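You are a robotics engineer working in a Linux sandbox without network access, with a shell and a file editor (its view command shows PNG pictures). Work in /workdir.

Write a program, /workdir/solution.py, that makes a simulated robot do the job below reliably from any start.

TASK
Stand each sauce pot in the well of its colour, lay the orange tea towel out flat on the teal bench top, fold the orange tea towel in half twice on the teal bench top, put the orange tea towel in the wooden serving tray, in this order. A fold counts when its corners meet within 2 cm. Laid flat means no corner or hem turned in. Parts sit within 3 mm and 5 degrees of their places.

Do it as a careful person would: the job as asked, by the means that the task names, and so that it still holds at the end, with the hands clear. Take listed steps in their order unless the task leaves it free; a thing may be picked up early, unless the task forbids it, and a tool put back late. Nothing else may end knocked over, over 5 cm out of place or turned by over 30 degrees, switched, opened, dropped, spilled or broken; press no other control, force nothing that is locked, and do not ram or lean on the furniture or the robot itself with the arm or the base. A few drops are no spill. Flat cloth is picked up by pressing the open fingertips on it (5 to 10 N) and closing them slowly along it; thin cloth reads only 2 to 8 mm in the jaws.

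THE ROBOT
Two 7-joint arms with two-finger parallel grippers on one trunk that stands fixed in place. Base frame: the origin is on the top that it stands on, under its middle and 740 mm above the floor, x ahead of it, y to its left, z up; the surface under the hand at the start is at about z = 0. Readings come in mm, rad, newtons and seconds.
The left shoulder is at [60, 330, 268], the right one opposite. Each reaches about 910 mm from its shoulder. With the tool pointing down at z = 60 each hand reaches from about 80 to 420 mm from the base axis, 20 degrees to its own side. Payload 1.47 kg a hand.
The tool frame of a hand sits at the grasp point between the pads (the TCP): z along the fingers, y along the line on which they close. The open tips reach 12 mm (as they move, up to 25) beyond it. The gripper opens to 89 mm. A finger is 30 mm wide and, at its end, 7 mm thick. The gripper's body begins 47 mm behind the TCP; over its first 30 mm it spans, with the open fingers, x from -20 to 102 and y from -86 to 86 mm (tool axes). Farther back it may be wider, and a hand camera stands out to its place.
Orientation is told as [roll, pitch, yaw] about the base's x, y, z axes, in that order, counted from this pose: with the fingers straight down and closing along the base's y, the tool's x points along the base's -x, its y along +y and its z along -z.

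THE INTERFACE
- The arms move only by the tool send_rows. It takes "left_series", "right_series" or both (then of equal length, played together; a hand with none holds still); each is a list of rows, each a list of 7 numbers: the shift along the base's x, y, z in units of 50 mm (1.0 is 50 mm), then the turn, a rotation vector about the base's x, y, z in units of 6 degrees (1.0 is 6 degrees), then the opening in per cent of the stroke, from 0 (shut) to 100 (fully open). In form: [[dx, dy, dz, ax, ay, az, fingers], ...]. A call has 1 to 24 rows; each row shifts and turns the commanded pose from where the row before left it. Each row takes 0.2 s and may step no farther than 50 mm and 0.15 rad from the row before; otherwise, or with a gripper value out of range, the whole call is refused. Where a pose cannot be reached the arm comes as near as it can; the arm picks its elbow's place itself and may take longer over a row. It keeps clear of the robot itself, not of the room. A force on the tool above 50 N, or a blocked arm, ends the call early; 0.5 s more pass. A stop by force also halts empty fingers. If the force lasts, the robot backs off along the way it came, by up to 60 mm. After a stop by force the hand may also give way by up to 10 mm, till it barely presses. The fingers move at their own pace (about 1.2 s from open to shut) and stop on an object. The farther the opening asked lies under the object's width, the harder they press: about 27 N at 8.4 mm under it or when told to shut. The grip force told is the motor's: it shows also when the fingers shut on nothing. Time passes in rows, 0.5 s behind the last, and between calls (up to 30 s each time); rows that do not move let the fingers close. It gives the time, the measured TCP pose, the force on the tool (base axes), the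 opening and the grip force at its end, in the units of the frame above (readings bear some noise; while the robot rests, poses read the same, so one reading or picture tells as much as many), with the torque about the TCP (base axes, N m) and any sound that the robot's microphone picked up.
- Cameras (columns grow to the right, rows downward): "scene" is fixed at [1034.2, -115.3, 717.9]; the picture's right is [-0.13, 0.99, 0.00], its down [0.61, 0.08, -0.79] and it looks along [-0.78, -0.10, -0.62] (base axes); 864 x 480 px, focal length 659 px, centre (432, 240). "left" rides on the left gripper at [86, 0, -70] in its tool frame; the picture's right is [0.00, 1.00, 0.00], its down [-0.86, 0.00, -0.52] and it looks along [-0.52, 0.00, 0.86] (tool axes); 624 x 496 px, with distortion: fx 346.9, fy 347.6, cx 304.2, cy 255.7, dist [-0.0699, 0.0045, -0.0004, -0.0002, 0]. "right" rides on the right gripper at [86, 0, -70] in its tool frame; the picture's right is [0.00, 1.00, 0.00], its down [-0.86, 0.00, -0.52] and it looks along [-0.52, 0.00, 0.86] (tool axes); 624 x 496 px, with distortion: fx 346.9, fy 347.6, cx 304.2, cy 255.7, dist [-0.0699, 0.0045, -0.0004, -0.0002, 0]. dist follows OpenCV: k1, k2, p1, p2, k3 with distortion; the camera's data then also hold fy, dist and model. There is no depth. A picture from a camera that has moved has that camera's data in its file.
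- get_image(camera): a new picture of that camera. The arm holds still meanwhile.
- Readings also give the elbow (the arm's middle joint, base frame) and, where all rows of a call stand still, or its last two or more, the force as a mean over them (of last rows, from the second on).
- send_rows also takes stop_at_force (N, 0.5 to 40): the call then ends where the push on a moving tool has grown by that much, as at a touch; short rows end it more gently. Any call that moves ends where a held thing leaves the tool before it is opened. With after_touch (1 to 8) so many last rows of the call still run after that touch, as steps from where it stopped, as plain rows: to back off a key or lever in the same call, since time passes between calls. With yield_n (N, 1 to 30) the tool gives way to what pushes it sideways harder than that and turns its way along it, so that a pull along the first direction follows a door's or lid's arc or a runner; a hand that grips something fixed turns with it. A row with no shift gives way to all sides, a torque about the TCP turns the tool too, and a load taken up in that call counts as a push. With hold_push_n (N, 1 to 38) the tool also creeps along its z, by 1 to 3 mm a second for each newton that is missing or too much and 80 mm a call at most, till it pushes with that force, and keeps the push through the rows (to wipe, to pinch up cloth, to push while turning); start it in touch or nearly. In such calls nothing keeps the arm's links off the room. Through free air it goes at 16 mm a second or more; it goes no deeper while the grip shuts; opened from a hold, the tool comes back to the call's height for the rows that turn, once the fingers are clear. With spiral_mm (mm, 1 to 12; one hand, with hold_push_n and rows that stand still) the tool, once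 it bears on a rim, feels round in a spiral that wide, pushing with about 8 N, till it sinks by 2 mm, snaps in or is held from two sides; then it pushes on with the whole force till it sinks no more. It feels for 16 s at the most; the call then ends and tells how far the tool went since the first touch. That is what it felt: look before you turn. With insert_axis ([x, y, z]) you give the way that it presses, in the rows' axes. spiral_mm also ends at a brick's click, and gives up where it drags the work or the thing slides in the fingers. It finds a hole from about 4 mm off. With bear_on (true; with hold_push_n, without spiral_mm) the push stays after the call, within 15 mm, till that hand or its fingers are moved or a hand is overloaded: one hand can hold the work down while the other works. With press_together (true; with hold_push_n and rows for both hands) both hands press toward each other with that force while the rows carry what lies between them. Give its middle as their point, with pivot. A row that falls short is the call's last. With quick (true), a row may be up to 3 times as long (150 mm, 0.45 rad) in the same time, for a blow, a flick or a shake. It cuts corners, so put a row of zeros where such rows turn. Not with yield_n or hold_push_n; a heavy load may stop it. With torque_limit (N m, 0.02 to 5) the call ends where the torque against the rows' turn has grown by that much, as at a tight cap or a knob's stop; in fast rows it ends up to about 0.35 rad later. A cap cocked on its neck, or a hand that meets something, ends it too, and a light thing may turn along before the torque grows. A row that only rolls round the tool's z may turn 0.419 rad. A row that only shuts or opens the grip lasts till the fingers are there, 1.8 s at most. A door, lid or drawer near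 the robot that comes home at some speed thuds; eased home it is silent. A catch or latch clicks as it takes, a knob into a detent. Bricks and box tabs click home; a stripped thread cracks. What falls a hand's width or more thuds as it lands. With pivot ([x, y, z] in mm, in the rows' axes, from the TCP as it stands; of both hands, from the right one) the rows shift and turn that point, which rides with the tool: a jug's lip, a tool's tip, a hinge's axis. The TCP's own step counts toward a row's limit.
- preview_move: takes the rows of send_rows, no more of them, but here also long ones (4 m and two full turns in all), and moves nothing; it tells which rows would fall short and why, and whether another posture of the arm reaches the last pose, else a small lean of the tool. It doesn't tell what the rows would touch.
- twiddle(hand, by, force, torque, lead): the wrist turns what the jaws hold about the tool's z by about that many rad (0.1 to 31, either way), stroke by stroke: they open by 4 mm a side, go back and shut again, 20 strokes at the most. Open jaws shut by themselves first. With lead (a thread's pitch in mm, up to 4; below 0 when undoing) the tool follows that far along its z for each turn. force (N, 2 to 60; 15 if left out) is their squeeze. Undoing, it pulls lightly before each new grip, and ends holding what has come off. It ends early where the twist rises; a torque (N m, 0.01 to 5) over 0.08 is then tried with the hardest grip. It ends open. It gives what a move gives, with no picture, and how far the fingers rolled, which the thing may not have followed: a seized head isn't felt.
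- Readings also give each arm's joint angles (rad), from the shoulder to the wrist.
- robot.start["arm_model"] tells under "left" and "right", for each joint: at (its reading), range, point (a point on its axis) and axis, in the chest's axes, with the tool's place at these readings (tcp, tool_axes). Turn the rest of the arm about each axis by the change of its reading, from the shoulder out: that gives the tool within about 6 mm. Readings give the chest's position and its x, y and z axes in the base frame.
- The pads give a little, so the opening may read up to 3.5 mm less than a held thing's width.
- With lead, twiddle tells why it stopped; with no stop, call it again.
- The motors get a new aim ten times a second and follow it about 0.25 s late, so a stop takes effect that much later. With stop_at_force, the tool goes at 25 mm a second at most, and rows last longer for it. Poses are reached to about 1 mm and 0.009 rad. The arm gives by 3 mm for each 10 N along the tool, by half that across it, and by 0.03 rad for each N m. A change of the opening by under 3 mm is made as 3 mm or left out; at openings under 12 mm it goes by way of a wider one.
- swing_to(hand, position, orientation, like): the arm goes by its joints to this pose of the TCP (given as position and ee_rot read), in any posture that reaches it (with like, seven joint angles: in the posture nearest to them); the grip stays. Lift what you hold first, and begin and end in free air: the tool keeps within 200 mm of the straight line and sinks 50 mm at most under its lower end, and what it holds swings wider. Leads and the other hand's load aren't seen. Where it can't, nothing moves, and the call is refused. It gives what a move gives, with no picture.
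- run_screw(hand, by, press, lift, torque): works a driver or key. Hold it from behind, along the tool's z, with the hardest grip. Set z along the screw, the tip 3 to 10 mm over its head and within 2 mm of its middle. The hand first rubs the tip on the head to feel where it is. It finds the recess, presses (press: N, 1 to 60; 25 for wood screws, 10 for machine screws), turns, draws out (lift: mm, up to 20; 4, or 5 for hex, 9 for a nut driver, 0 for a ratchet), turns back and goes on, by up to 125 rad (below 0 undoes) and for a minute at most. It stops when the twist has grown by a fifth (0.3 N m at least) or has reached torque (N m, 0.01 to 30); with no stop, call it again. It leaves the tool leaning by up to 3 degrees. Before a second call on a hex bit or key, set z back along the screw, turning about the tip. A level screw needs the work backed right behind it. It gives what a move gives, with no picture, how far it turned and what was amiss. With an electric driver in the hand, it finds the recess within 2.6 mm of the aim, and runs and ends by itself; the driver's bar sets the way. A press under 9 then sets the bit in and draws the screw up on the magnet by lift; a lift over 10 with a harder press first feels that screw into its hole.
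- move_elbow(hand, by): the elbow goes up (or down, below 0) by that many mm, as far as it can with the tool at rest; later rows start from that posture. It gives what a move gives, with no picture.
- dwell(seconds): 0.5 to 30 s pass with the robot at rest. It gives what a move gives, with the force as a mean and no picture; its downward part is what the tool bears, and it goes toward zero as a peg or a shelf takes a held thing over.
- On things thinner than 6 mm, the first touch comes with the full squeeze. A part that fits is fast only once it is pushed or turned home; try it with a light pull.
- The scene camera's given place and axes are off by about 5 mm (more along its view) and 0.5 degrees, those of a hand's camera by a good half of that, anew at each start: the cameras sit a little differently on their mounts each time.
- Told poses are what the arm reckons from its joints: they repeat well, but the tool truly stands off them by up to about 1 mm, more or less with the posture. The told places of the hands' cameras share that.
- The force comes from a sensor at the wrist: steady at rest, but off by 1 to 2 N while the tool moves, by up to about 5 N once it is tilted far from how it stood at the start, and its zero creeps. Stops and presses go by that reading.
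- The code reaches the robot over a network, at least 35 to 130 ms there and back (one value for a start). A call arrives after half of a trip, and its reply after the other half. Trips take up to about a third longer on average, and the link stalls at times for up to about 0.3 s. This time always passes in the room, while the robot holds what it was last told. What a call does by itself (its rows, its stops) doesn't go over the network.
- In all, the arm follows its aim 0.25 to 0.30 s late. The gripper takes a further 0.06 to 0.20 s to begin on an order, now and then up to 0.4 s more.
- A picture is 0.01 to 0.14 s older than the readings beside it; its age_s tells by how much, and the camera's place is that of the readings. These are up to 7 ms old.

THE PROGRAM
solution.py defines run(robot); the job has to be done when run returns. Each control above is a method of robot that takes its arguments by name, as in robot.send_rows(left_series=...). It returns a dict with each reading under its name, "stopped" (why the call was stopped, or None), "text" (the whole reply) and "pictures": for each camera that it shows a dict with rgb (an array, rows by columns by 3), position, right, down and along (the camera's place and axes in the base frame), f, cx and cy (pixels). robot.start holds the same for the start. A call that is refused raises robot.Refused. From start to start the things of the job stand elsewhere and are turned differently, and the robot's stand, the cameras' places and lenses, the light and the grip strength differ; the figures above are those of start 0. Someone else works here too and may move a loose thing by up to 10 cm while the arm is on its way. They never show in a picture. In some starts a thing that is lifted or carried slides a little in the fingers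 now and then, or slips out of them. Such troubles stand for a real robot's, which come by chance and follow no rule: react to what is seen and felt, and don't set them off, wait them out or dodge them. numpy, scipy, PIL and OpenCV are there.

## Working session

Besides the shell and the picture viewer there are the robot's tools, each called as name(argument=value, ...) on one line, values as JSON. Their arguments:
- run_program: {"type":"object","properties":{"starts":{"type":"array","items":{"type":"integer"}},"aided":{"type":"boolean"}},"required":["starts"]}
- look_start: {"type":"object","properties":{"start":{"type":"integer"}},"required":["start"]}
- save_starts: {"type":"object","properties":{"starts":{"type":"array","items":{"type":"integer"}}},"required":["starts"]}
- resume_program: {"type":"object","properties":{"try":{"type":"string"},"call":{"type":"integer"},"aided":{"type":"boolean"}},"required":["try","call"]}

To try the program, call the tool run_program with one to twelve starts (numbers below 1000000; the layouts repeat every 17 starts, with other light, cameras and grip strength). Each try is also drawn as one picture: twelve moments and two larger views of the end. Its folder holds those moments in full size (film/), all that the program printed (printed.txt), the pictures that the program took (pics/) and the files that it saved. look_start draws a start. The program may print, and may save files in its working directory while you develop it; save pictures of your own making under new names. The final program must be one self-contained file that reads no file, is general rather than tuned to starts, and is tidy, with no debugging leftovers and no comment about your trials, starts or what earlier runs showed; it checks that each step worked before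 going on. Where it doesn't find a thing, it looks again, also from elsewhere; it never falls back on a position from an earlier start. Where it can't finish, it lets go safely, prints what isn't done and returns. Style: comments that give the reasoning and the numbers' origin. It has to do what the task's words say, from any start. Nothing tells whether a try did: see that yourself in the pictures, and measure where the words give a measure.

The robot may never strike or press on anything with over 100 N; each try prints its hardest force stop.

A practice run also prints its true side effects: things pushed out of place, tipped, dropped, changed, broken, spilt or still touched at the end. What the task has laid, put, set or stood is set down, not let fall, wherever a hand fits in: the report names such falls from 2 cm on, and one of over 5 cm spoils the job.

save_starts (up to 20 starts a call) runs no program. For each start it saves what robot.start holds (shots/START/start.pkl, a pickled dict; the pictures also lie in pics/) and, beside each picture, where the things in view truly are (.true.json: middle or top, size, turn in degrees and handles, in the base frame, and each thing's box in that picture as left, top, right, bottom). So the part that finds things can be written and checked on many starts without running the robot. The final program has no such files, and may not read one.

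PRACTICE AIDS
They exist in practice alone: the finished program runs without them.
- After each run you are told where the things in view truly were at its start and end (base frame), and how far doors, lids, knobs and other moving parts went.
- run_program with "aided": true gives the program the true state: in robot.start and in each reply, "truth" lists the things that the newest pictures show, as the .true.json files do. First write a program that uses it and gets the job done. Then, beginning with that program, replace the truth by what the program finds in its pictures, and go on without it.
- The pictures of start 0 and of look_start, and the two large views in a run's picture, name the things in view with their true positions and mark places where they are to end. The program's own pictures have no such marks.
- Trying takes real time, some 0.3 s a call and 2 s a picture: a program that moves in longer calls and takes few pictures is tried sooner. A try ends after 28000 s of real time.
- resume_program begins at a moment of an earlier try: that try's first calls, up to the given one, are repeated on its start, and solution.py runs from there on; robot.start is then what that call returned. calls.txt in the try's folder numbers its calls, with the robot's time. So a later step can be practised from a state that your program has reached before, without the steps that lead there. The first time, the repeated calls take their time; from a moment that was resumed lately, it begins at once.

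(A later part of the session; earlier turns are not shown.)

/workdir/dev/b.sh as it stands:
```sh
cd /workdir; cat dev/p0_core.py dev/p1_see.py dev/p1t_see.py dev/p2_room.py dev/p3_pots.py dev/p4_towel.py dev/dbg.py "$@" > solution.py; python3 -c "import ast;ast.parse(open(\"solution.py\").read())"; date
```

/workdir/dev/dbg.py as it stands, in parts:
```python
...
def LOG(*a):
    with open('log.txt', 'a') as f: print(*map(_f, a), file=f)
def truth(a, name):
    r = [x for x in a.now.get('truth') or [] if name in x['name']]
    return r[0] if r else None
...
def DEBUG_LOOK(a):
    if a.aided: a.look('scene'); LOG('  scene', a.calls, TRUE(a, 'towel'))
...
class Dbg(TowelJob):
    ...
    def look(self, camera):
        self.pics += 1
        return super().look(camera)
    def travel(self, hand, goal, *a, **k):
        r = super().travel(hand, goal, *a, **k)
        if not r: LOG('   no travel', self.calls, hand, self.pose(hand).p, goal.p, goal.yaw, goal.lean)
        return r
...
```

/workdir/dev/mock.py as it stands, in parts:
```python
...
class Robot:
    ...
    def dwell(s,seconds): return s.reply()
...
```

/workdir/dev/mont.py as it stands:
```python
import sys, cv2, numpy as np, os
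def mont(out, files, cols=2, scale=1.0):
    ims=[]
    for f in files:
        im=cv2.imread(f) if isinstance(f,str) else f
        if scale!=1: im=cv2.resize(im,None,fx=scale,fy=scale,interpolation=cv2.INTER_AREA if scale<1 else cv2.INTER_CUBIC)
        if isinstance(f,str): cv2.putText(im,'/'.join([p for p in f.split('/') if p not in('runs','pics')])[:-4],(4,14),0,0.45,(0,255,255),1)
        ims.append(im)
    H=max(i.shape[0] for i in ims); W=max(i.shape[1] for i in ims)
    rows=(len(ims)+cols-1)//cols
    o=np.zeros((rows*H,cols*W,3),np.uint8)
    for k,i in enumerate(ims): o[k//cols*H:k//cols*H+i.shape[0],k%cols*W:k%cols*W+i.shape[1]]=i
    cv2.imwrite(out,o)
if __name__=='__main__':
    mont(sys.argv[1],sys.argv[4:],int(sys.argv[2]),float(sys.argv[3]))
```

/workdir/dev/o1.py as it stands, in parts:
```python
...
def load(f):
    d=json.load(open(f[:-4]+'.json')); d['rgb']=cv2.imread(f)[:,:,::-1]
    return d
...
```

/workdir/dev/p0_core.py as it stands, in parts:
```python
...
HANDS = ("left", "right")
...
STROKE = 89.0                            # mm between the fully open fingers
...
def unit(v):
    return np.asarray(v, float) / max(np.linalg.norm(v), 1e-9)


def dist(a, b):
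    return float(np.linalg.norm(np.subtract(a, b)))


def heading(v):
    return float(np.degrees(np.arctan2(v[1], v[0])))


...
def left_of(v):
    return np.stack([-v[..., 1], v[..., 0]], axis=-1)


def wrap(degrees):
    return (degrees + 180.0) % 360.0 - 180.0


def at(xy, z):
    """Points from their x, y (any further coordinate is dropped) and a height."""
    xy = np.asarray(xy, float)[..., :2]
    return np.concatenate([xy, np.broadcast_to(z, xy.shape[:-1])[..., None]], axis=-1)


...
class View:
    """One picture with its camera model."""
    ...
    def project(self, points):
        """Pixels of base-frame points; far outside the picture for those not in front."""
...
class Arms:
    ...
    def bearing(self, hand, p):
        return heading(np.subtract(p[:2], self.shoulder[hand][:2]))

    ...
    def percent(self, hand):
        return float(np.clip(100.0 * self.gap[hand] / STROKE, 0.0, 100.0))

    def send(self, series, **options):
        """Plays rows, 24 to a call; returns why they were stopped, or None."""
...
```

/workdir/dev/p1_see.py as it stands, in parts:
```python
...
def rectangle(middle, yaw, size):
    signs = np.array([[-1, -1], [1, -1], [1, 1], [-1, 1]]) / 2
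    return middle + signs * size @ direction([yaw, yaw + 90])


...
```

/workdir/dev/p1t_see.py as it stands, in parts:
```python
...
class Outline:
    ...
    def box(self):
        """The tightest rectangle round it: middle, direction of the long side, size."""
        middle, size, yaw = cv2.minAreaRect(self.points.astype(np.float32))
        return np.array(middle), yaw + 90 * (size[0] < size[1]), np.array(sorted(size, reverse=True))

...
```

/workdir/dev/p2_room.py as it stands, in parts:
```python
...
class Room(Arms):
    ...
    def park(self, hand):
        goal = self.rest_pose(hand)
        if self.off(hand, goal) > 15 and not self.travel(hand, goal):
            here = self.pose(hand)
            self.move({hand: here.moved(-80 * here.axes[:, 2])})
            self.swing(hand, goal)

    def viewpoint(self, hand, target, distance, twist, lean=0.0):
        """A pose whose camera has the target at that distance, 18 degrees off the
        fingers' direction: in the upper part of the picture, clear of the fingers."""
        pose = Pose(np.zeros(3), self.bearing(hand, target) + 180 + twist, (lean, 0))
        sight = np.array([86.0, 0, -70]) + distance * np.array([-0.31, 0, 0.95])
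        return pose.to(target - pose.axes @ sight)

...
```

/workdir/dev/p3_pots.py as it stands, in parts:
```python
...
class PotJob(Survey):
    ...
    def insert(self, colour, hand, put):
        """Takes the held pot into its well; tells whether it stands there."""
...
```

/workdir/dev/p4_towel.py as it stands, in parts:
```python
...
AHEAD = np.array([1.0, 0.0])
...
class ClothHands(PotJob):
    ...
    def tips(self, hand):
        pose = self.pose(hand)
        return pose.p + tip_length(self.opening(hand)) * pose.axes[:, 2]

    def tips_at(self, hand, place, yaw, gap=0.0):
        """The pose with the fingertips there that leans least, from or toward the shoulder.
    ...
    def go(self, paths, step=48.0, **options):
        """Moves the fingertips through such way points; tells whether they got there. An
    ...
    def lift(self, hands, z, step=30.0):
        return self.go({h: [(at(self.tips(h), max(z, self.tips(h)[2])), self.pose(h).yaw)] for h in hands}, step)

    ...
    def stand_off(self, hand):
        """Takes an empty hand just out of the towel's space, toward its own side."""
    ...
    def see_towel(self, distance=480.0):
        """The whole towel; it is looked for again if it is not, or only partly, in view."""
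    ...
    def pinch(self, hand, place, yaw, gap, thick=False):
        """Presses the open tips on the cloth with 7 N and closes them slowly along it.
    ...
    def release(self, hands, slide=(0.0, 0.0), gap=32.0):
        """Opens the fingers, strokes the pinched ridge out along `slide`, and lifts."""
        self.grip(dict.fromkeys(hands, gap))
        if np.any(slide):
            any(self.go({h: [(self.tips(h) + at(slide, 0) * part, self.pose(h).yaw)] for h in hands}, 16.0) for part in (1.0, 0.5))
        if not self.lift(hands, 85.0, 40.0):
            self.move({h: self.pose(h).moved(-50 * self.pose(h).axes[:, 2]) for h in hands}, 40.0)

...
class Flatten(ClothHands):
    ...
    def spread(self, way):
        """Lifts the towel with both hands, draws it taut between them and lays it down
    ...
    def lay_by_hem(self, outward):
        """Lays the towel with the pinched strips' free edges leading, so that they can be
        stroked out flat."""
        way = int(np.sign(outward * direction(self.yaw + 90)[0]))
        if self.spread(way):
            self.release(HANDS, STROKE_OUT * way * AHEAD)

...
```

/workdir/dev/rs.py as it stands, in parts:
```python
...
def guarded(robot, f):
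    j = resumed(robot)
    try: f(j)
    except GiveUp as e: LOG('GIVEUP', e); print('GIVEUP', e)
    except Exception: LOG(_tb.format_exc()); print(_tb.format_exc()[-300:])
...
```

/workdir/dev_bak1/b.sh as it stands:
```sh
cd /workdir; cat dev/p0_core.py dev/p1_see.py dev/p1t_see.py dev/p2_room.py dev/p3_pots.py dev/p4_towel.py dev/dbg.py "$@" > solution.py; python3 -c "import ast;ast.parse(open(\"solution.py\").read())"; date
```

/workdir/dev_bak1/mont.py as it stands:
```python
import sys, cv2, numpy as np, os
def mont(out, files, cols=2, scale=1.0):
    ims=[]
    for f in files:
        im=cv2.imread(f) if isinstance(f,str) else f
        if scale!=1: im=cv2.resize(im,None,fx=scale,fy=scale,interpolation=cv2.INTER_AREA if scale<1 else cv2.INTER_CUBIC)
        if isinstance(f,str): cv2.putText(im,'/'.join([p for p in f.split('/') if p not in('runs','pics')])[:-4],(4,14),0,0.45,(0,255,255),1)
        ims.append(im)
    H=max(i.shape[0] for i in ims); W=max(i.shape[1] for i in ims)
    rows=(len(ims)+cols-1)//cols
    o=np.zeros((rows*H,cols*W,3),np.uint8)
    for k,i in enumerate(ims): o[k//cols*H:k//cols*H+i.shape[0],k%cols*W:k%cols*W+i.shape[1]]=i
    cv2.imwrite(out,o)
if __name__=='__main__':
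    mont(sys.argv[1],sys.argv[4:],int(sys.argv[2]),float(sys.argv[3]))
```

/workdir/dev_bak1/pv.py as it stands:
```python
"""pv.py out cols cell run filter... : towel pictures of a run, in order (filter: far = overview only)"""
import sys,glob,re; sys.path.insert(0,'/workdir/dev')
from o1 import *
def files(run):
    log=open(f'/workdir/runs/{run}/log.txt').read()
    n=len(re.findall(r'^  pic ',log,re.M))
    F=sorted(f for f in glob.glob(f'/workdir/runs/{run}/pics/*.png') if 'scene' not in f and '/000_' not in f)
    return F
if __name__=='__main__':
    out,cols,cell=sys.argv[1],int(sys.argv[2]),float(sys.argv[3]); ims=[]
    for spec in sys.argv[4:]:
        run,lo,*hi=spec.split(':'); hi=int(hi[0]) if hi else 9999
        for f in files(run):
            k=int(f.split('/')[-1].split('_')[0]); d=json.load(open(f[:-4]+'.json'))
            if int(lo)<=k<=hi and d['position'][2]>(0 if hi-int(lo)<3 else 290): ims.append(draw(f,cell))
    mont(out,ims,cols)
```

View /workdir/v/a.png

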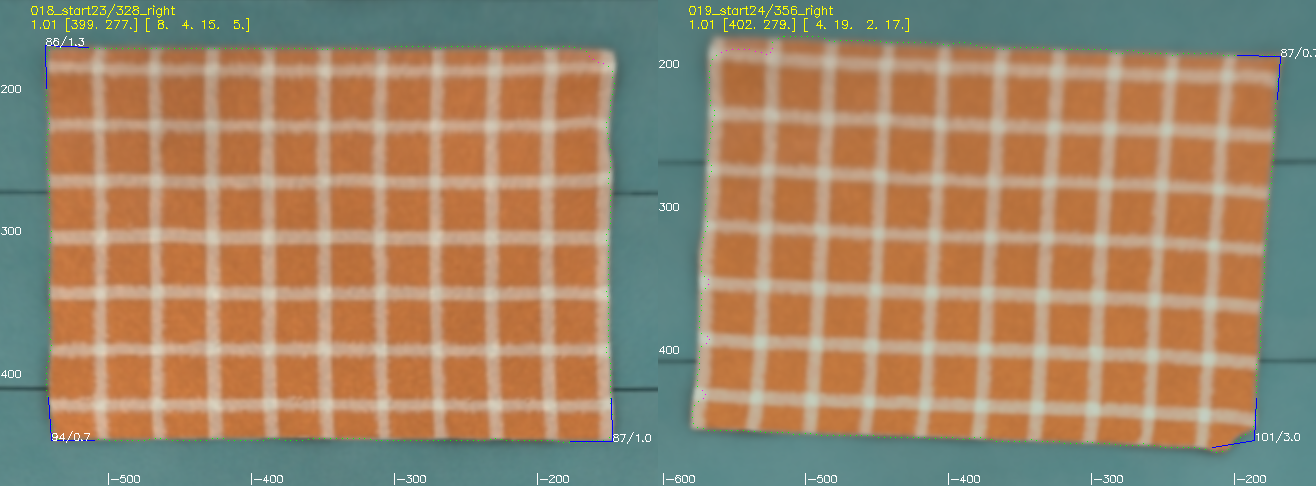

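```bash
cd /workdir; python3 dev/pv.py v/a.png 4 1.5 'FLATTEN hem' 017_start25 017_start29;  grep -B2 "FLATTEN hem" runs/017_start25/log.txt | grep pic | sed -E 's/\(.*\)//' | cut -c1-200; sed -n '/FLATTEN hem 347/,/FLATTEN hem 396/p' runs/017_start24/log.txt | sed -E 's/\(0.*\)//' | cut -c1-150
```

```text
  pic #46 right t 376  {19 [[529,-172,4],[550,-554,1],[277,-546,1],[364,-197,1]] 0.86}
  pic #50 right t 419  {10 [[440,-132,1],[407,-524,1],[174,-504,1],[198,-127,1]] 0.91}
  pic #64 right t 564  {27 [[304,-530,4],[395,-166,1],[551,-205,12],[543,-537,3]] 0.84}
  pic #68 right t 615  {14 [[193,-550,13],[199,-179,3],[435,-142,1],[442,-514,1]] 0.97}
  pic #72 right t 664  {15 [[203,-559,6],[200,-198,10],[429,-139,1],[441,-511,1]] 0.97}
  pic #76 right t 711  {15 [[178,-552,15],[199,-202,11],[431,-152,1],[427,-523,1]] 0.95}
  pic #80 right t 758  {17 [[205,-559,7],[198,-198,12],[400,-145,1],[454,-506,1]] 0.96}
FLATTEN hem 347
  pic #38 right t 351  {21 [[308,-636,11],[435,-292,1],[206,-174,1],[328,-534,4]] 0.63}
  corner right [315,-627] 99.4 1.39 True
  pinch right [310,-603] 66.9 0 -> [311,-605,2] 10.4 358
  pic #39 left t 361  {22 [[295,-630,9],[435,-292,1],[203,-180,1],[328,-535,8]] 0.61}
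  corner left [435,-279] 96.2 1.2 True
  pinch left [415,-295] 73.4 -7 -> [417,-298,3] 3.2 372
  span 346 1 (2.9 7.9) 379
  scene 244 {319 [[355,-568,308],[354,-185,298],[343,-176,47],[358,-562,64]] 0.07}
  lay 30 0 
  pic #41 right t 396  {12 [[544,-560,3],[525,-193,1],[270,-162,9],[271,-555,1]] 0.95}
  pairs ((1.08 [270,-553] [265,-159]))
FLATTEN hem 396
```

View /workdir/v/a.png

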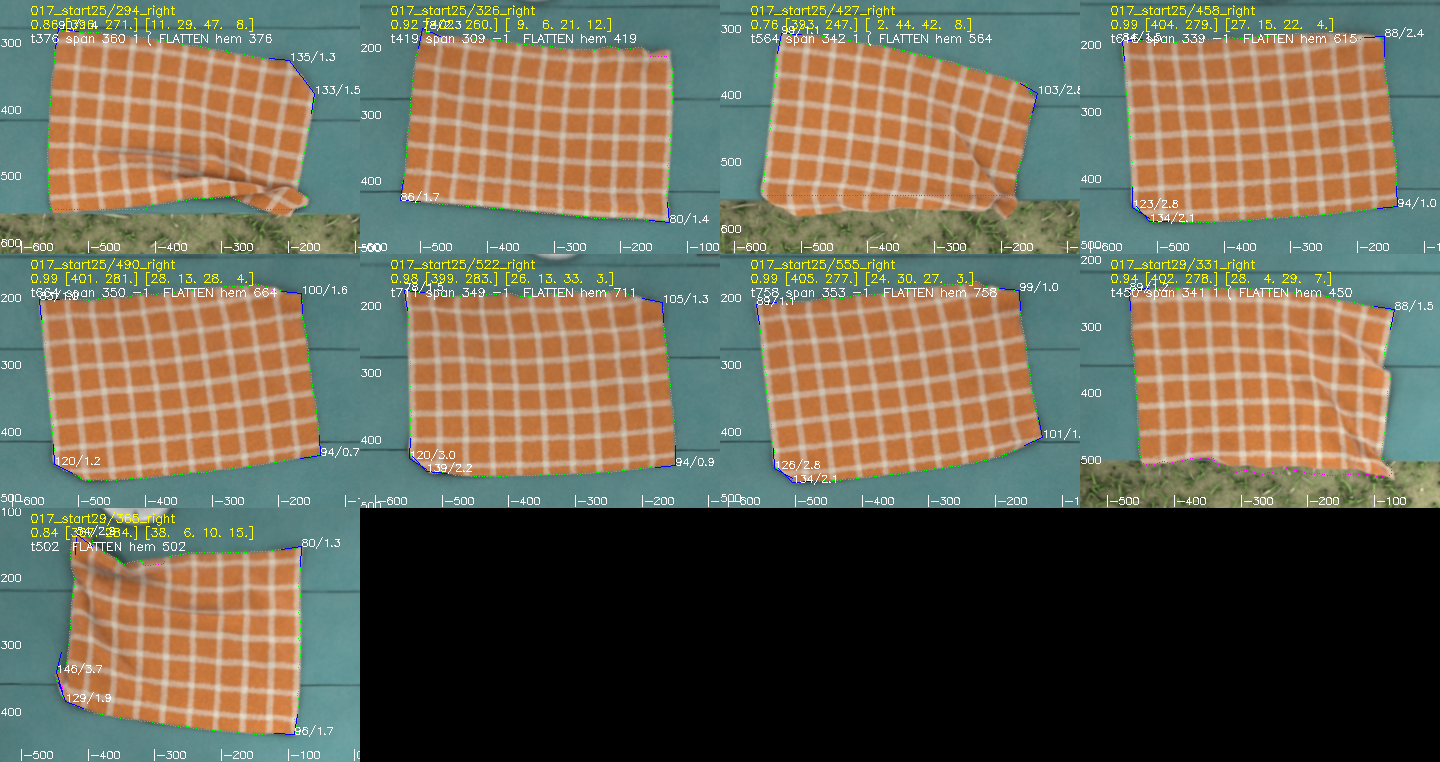

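```bash
cd /workdir; grep -A1 "  span" runs/017_start25/log.txt | grep -v "^--" | paste - - | cut -c1-170 | tail -7;  grep -A1 "  span" runs/017_start24/log.txt | grep -v "^--" | paste - - | cut -c1-170 | head -4; python3 - <<'E'
import sys,glob; sys.path.insert(0,'dev')
from o1 import *
ims=[]
for r,sl in (('017_start25',slice(-4,None)),('017_start24',slice(1,5))):
    F=sorted(glob.glob(f'runs/{r}/pics/*scene.png'))[sl]
    for f in F:
        y=-345
        v=View(load(f)); u=v.project(np.array([350,y,170.])); w=abs(v.project(np.array([350,y,440.]))-u).max()
        im=cv2.getRectSubPix(v.rgb[:,:,::-1].copy(),(int(2.4*w),int(2*w)),tuple(u.tolist())); ims.append(cv2.resize(im,(385,320),interpolation=cv2.INTER_CUBIC))
mont('v/a.png',ims,4)
E
```

```text
  span 362 1 (2.4 3.2) 444	  scene 306 {313 [[360,-189,296],[362,-560,299],[362,-569,73],[370,-191,83]] 0.08}
  span 416 -1 (3.2 4) 512	  scene 349 {316 [[362,-607,297],[370,-286,173],[361,-202,300],[354,-497,141]] 0.14}
  span 342 1 (3.2 2.8) 546	  scene 370 {321 [[357,-529,72],[338,-181,158],[361,-202,297],[362,-544,298]] 0.15}
  span 339 -1 (3.2 2.4) 597	  scene 403 {316 [[362,-544,312],[360,-176,299],[342,-173,71],[353,-530,75]] 0.09}
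  span 350 -1 (2.8 2.8) 645	  scene 434 {323 [[363,-550,323],[361,-199,310],[348,-166,83],[366,-523,87]] 0.13}
  span 349 -1 (3.2 2.4) 692	  scene 465 {321 [[362,-548,320],[361,-198,312],[338,-165,91],[341,-510,90]] 0.13}
  span 353 -1 (3.2 2.8) 740	  scene 497 {322 [[363,-556,322],[360,-202,311],[346,-164,92],[364,-517,93]] 0.13}
  span 390 -1 (3.2 2.9) 325	  scene 208 {319 [[358,-648,211],[341,-303,107],[353,-166,310],[347,-540,194]] 0.13}
  span 346 1 (2.9 7.9) 379	  scene 244 {319 [[355,-568,308],[354,-185,298],[343,-176,47],[358,-562,64]] 0.07}
  span 354 -1 (2.5 2.9) 426	  scene 274 {314 [[365,-569,56],[348,-192,67],[353,-179,314],[354,-572,298]] 0.08}
  span 348 -1 (2.9 3.2) 483	  scene 305 {315 [[349,-576,73],[350,-194,66],[354,-168,308],[355,-552,285]] 0.1}
```

View /workdir/v/a.png

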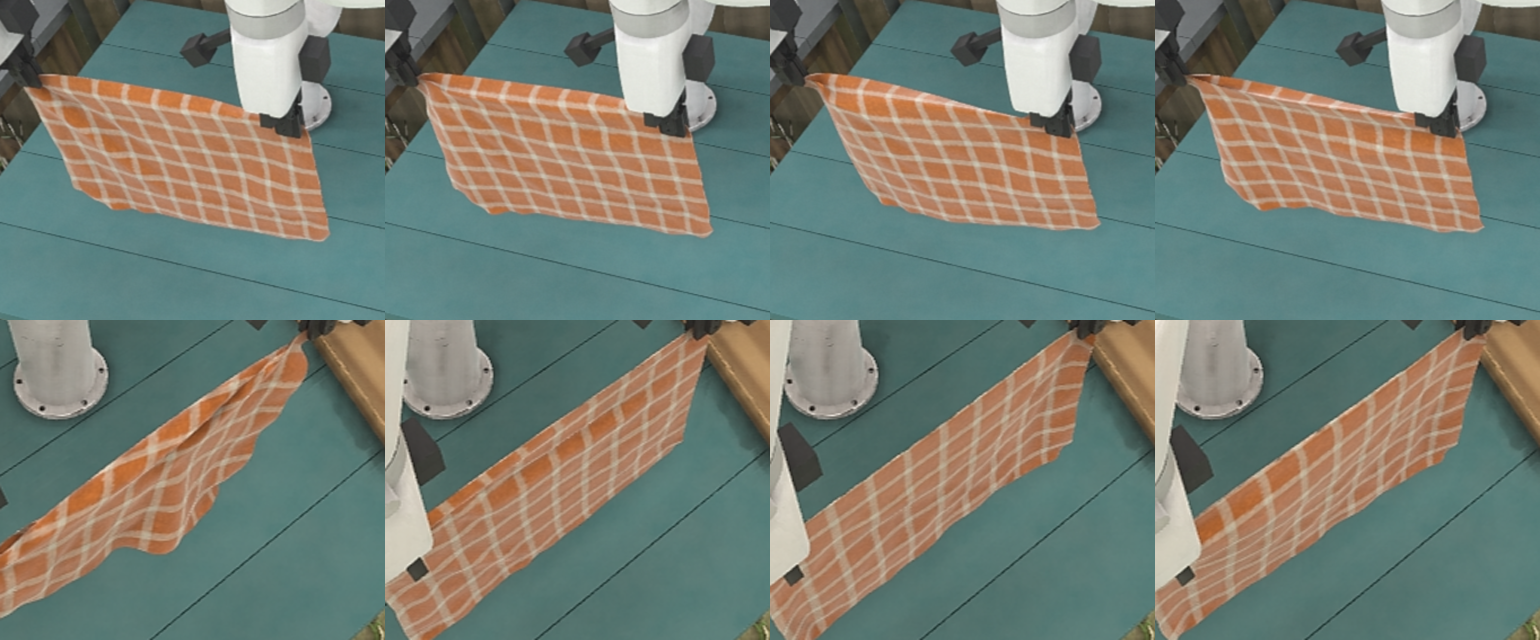

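```bash
cd /workdir; cat > dev/xl.py <<'E'
def tr(j, tag):
    seen = j.see_towel(); t = truth(j, 'towel'); C = np.array(t['own_corners'])
    LOG('RES', tag, '#%d' % j.pics, C, np.linalg.norm((C - np.roll(C, 1, 0))[:, :2], axis=1), t['lies_open'], t['top_z'], seen.box[2], seen.gaps, j.now['time'])
    return seen, C
def hem(seen, way):
    R = rectangle(*seen.box); R = R[np.argsort(-way * R[:, 0])[:2]]
    return R[np.argsort(R[:, 1])]
def rub(j, moves, push=4., n=6, gap=8.):
    """moves: hand -> (spot, shift, yaw)"""
    for h, (p, s, y) in moves.items():
        j.gap[h] = gap
        j.travel(h, j.tips_at(h, at(p, 60), y, gap))
    j.go({h: [(at(p, 5), y)] for h, (p, s, y) in moves.items()}, 20.)
    j.send({h: [[0.] * 6 + [j.percent(h)]] * 5 + [[*at(s, 0) / 50 / n, 0, 0, 0, j.percent(h)]] * n for h, (p, s, y) in moves.items()}, hold_push_n=push)
    j.lift(list(moves), 85., 40.)
def smooth(j, seen, way, run=50., push=4.):
    a, b = hem(seen, way); e = unit(b - a); out = left_of(e) * np.sign(left_of(e)[0] * way)
    rub(j, {j.lead: (a + 24 * e - 16 * out, run * out - 6 * e, j.yaw), j.aid: (b - 24 * e - 16 * out, run * out + 6 * e, j.yaw)}, push)
def close(j, h, p, yaw, lean=0):
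    j.gap[h] = STROKE
    pose = j.viewpoint(h, at(p, 2), 150, wrap(yaw - j.bearing(h, p) - 180), lean)
    j.travel(h, pose); j.look(h); LOG('close', '#%d' % j.pics)
E
cat dev/xl.py - > dev/x1.py <<'E'
def exp(j):
    seen, C = tr(j, 'start')
    def geo():
        a, b = hem(seen, 1); e = unit(b - a); out = left_of(e) * np.sign(left_of(e)[0])
        return b, unit(e + out), e, out
    K, d, e, out = geo()
    j.park('right'); close(j, 'left', K, 90); j.stand_off('left')
    def ok(): return dist(C[0], C[1]) > 390
    # drag inward with a finger just inside the tucked tip
    rub(j, {'right': (K - 50 * d, -35 * d, heading(d))}, 5.); rub(j, {'right': (K - 85 * d, 35 * d, heading(d))}, 5.)
    seen, C = tr(j, 'in-out beside'); K, d, e, out = geo()
    if ok(): return
    rub(j, {'right': (K - 22 * d, -35 * d, heading(d) + 90)}, 5.); seen, C = tr(j, 'on it inward')
    if ok(): return
    rub(j, {'right': (C[1][:2], 45 * d, heading(d) + 90)}, 5.); seen, C = tr(j, 'on it outward'); K, d, e, out = geo()
    if ok(): return
    a, b = hem(seen, -1)
    j.pinch('right', a + 21 * e + 14 * out, 90, 40.); j.pinch('left', b - 21 * e + 14 * out, 90, 40.)
    j.lift(HANDS, 50); j.go({'left': [((360, -170, 330), 90)], 'right': [((360, -520, 330), 90)]})
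    DEBUG_LOOK(j)
    for k in range(2):
        j.send({h: [[x, 0, z, 0, 0, 0, 0] for x, z in [(2, 0), (0, 0), (-2, 0), (0, 0)] * 3] for h in HANDS} if k else {h: [[0, 0, z, 0, 0, 0, 0] for z in [2.5, -2.5] * 4] for h in HANDS}, quick=True)
        j.robot.dwell(seconds=1.5); DEBUG_LOOK(j)
    j.lay_by_hem(1); seen, C = tr(j, 'shaken')
def run(robot): guarded(robot, exp)
E
python3 dev/rs.py dev/x1.py 017_start24:445
```

```text
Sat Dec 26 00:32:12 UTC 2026
017_start24 ['286', '445.2', 's', 'get_image']
```

resume_program(try="017_start24", call=286, aided=true)

```text
start 24: the program ran to its end; ended at 553 s after 65 calls; force stops 0; side effects: none; picture: runs/020_start24/film.png
truly, at the start (base frame, mm): wooden serving tray middle [326.0, 53.0, 16.0], turned 76.0 degrees; chilli sauce pot middle [73.0, -140.0, 30.0], turned 63.0 degrees; garlic sauce pot middle [67.0, -592.0, 30.0], turned -2.0 degrees; mint sauce pot middle [238.0, -127.0, 30.0], turned 66.0 degrees; mango sauce pot middle [227.0, -293.0, 30.0], turned 114.0 degrees; orange tea towel middle [420.0, -427.0, 23.0], its own corners [[474.0, -524.0, 14.0], [390.0, -451.0, 1.0], [474.0, -384.0, 19.0], [394.0, -511.0, 32.0]], 25% lying open; serving tray top [356.0, 45.0, 6.0], turned 76.0 degrees
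truly, at the end (base frame, mm): wooden serving tray middle [326.0, 53.0, 16.0], turned 76.0 degrees; chilli sauce pot middle [187.0, 13.0, 36.0], turned 71.0 degrees; garlic sauce pot middle [198.0, 61.0, 36.0], turned 156.0 degrees; mint sauce pot middle [211.0, 108.0, 36.0], turned 88.0 degrees; mango sauce pot middle [223.0, 154.0, 36.0], turned 133.0 degrees; orange tea towel middle [360.0, -186.0, 25.0], its own corners [[428.0, -181.0, 1.0], [339.0, -162.0, 24.0], [366.0, -82.0, 5.0], [303.0, -190.0, 6.0]], 17% lying open; teal bench top top [200.0, -100.0, 0.0], turned 90.0 degrees; serving tray top [356.0, 45.0, 6.0], turned 76.0 degrees
```

```bash
cd /workdir; r=$(ls -t runs | head -1); grep -E "RES|scene|Error|STOP|UNRE" runs/$r/log.txt | cut -c1-200; ls runs/$r/pics/*png | xargs -n1 basename | tr '\n' ' '; python3 dev/mont.py v/a.png 1 1 $(ls runs/$r/pics/*left.png | head -1)
```

```text
RES start #1 [[454,-582,3],[456,-202,1],[202,-171,7],[213,-561,1]] [242,380,256,390] 0.98 17 [403,278] [6.4,18.1,4.0,20.2] 445
RES in-out beside #3 [[468,-568,4],[471,-189,1],[217,-157,8],[198,-548,1]] [271,379,256,391] 0.99 8 [401,278] [5.0,18.1,2.6,16.9] 476
RES on it inward #4 [[468,-568,4],[466,-198,1],[217,-157,7],[198,-548,1]] [271,370,252,391] 0.99 13 [401,278] [6.4,28.9,2.9,16.8] 487
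RES on it outward #5 [[482,-549,4],[498,-169,1],[242,-130,7],[212,-521,1]] [271,380,259,392] 1 8 [401,279] [5.1,17.5,3.0,18.0] 498
  scene 51 {342 [[387,-385,2],[371,-153,99],[360,-153,340],[355,-167,5]] 0.21}
  scene 53 {414 [[429,-181,1],[349,-151,171],[359,-153,412],[333,-168,75]] 0.1}
  scene 55 {413 [[429,-181,1],[351,-150,170],[362,-152,411],[338,-167,74]] 0.1}
RES shaken #9 [[428,-181,1],[339,-162,24],[366,-82,5],[303,-190,6]] [125,91,84,125] 0.17 80 [179,146] [6.9,37.0,33.3,14.3] 553
329_right.png 330_right.png 335_left.png 351_right.png 359_right.png 368_right.png 383_scene.png 386_scene.png 389_scene.png 397_right.png 
```

View /workdir/v/a.png

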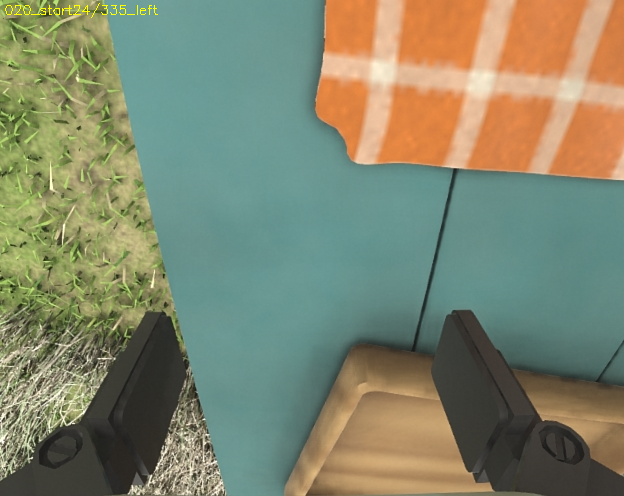

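```bash
cd /workdir; grep "  pinch" runs/020_start24/log.txt; cat dev/xl.py - > dev/x1.py <<'E'
def sc(j, tag):
    j.look('scene'); C = np.array(truth(j, 'towel')['own_corners'])
    LOG('RES', tag, C, np.linalg.norm((C - np.roll(C, 1, 0)), axis=1)); return C
def exp(j):
    seen, C = tr(j, 'start'); smooth(j, seen, 1, 40.); seen, C = tr(j, 'sm')
    a, b = C[3, :2], C[2, :2]; e = unit(b - a); out = -left_of(e)
    j.pinch('right', a + 25 * e + 14 * out, heading(e), 40.); j.pinch('left', b - 25 * e + 14 * out, heading(e), 40.)
    j.lift(HANDS, 50); j.go({'left': [((360, -170, 340), 90)], 'right': [((360, -515, 340), 90)]})
    sc(j, 'hang')
    for name, rows in (('z', [(0, 0, 2.5), (0, 0, -2.5)] * 4), ('x', [(1.5, 0, 0), (-3, 0, 0), (3, 0, 0), (-3, 0, 0), (3, 0, 0), (-3, 0, 0), (1.5, 0, 0)]), ('x2', [(1.5, 0, 0), (1.5, 0, 0), (-3, 0, 0), (-3, 0, 0), (3, 0, 0), (3, 0, 0), (-3, 0, 0)])):
        j.send({h: [[*r, 0, 0, 0, 0] for r in rows] for h in HANDS}, quick=True)
        j.robot.dwell(seconds=2); sc(j, name)
    # lay forward, so that the stuck corner comes to lie on the other face
    j.spread(1); j.release(HANDS, 45 * AHEAD); seen, C = tr(j, 'flipped')
    j.park('right'); close(j, 'left', C[1, :2], 90); j.stand_off('left')
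    d = unit(C[1, :2] - C[3, :2])
    rub(j, {'right': (C[1][:2] + 3 * d, 35 * d, heading(d) + 90)}, 3.); seen, C = tr(j, 'on it outward')
    if dist(C[0], C[1]) > 390: return
    j.pinch('right', C[1, :2] - 2 * d, heading(d) + 90, 40.); j.lift(['right'], 40); sc(j, 'pinched'); j.go({'right': [(at(j.tips('right')[:2] + 20 * d, 6), j.pose('right').yaw)]}); j.release(['right'], gap=60.); seen, C = tr(j, 'pinch diag')
def run(robot): guarded(robot, exp)
E
python3 dev/rs.py dev/x1.py 017_start24:445
```

```text
  pinch right [221,-508] 90 0 -> [223,-509,2] 0 513
  pinch left [249,-150] 90 0 -> [252,-152,2] 2.9 530
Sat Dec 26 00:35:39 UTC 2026
017_start24 ['286', '445.2', 's', 'get_image']
```

resume_program(try="017_start24", call=286, aided=true)

```text
start 24: the program ran to its end; ended at 573 s after 79 calls; force stops 0; side effects: none; picture: runs/021_start24/film.png
truly, at the start (base frame, mm): wooden serving tray middle [326.0, 53.0, 16.0], turned 76.0 degrees; chilli sauce pot middle [73.0, -140.0, 30.0], turned 63.0 degrees; garlic sauce pot middle [67.0, -592.0, 30.0], turned -2.0 degrees; mint sauce pot middle [238.0, -127.0, 30.0], turned 66.0 degrees; mango sauce pot middle [227.0, -293.0, 30.0], turned 114.0 degrees; orange tea towel middle [420.0, -427.0, 23.0], its own corners [[474.0, -524.0, 14.0], [390.0, -451.0, 1.0], [474.0, -384.0, 19.0], [394.0, -511.0, 32.0]], 25% lying open; serving tray top [356.0, 45.0, 6.0], turned 76.0 degrees
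truly, at the end (base frame, mm): wooden serving tray middle [326.0, 53.0, 16.0], turned 76.0 degrees; chilli sauce pot middle [187.0, 13.0, 36.0], turned 71.0 degrees; garlic sauce pot middle [198.0, 61.0, 36.0], turned 156.0 degrees; mint sauce pot middle [211.0, 108.0, 36.0], turned 88.0 degrees; mango sauce pot middle [223.0, 154.0, 36.0], turned 133.0 degrees; orange tea towel middle [362.0, -316.0, 1.0], its own corners [[223.0, -515.0, 2.0], [238.0, -131.0, 10.0], [501.0, -117.0, 1.0], [493.0, -512.0, 15.0]], 100% lying open; teal bench top top [200.0, -100.0, 0.0], turned 90.0 degrees; serving tray top [356.0, 45.0, 6.0], turned 76.0 degrees
```

```bash
cd /workdir; r=$(ls -t runs | head -1); grep -E "RES|Error|STOP|UNRE|pinch" runs/$r/log.txt | cut -c1-200; python3 dev/mont.py v/a.png 1 1 $(ls runs/$r/pics/*left.png | head -1)
```

```text
RES start #1 [[454,-582,3],[456,-202,1],[202,-171,7],[213,-561,1]] [242,380,256,390] 0.98 17 [402,278] [6.4,18.1,3.5,19.8] 445
RES sm #2 [[496,-582,3],[494,-201,1],[238,-174,7],[224,-565,1]] [273,381,257,391] 1 8 [402,279] [4.5,15.9,3.2,18.8] 464
  pinch right [239,-541] 87.9 0 -> [241,-543,2] 2.5 473
  pinch left [251,-199] 87.9 0 -> [253,-202,2] 2.9 485
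RES hang [[361,-538,97],[350,-160,105],[359,-144,343],[359,-538,338]] [241,378,239,394]
RES z [[377,-551,226],[355,-202,175],[358,-144,407],[360,-537,463]] [238,353,239,397]
RES x [[438,-556,227],[374,-203,175],[362,-145,407],[435,-535,463]] [237,363,239,401]
RES x2 [[522,-547,229],[386,-212,177],[367,-156,406],[500,-532,461]] [234,365,237,403]
RES flipped #8 [[267,-575,2],[277,-191,12],[544,-176,1],[536,-571,15]] [269,384,267,395] 0.98 15 [400,286] [12.3,9.6,12.5,4.1] 527
RES on it outward #10 [[251,-549,2],[257,-163,11],[524,-147,1],[520,-543,15]] [269,386,267,396] 0.98 15 [402,279] [8.4,3.6,11.4,4.9] 548
  pinch right [258,-165] 214 0 -> [260,-165,2] 2.9 563
RES pinched [[235,-527,2],[262,-162,48],[505,-125,1],[504,-520,15]] [269,369,250,395]
RES pinch diag #12 [[223,-515,2],[238,-131,10],[501,-117,1],[493,-512,15]] [270,384,263,395] 1 15 [397,283] [10.5,4.7,19.9,4.3] 573
```

```bash
cd /workdir; r=021_start24; python3 dev/mont.py v/a.png 2 1 $(ls runs/$r/pics/*left.png | head -1) $(ls runs/$r/pics/*right.png | tail -1)
```

```text
(no output)
```

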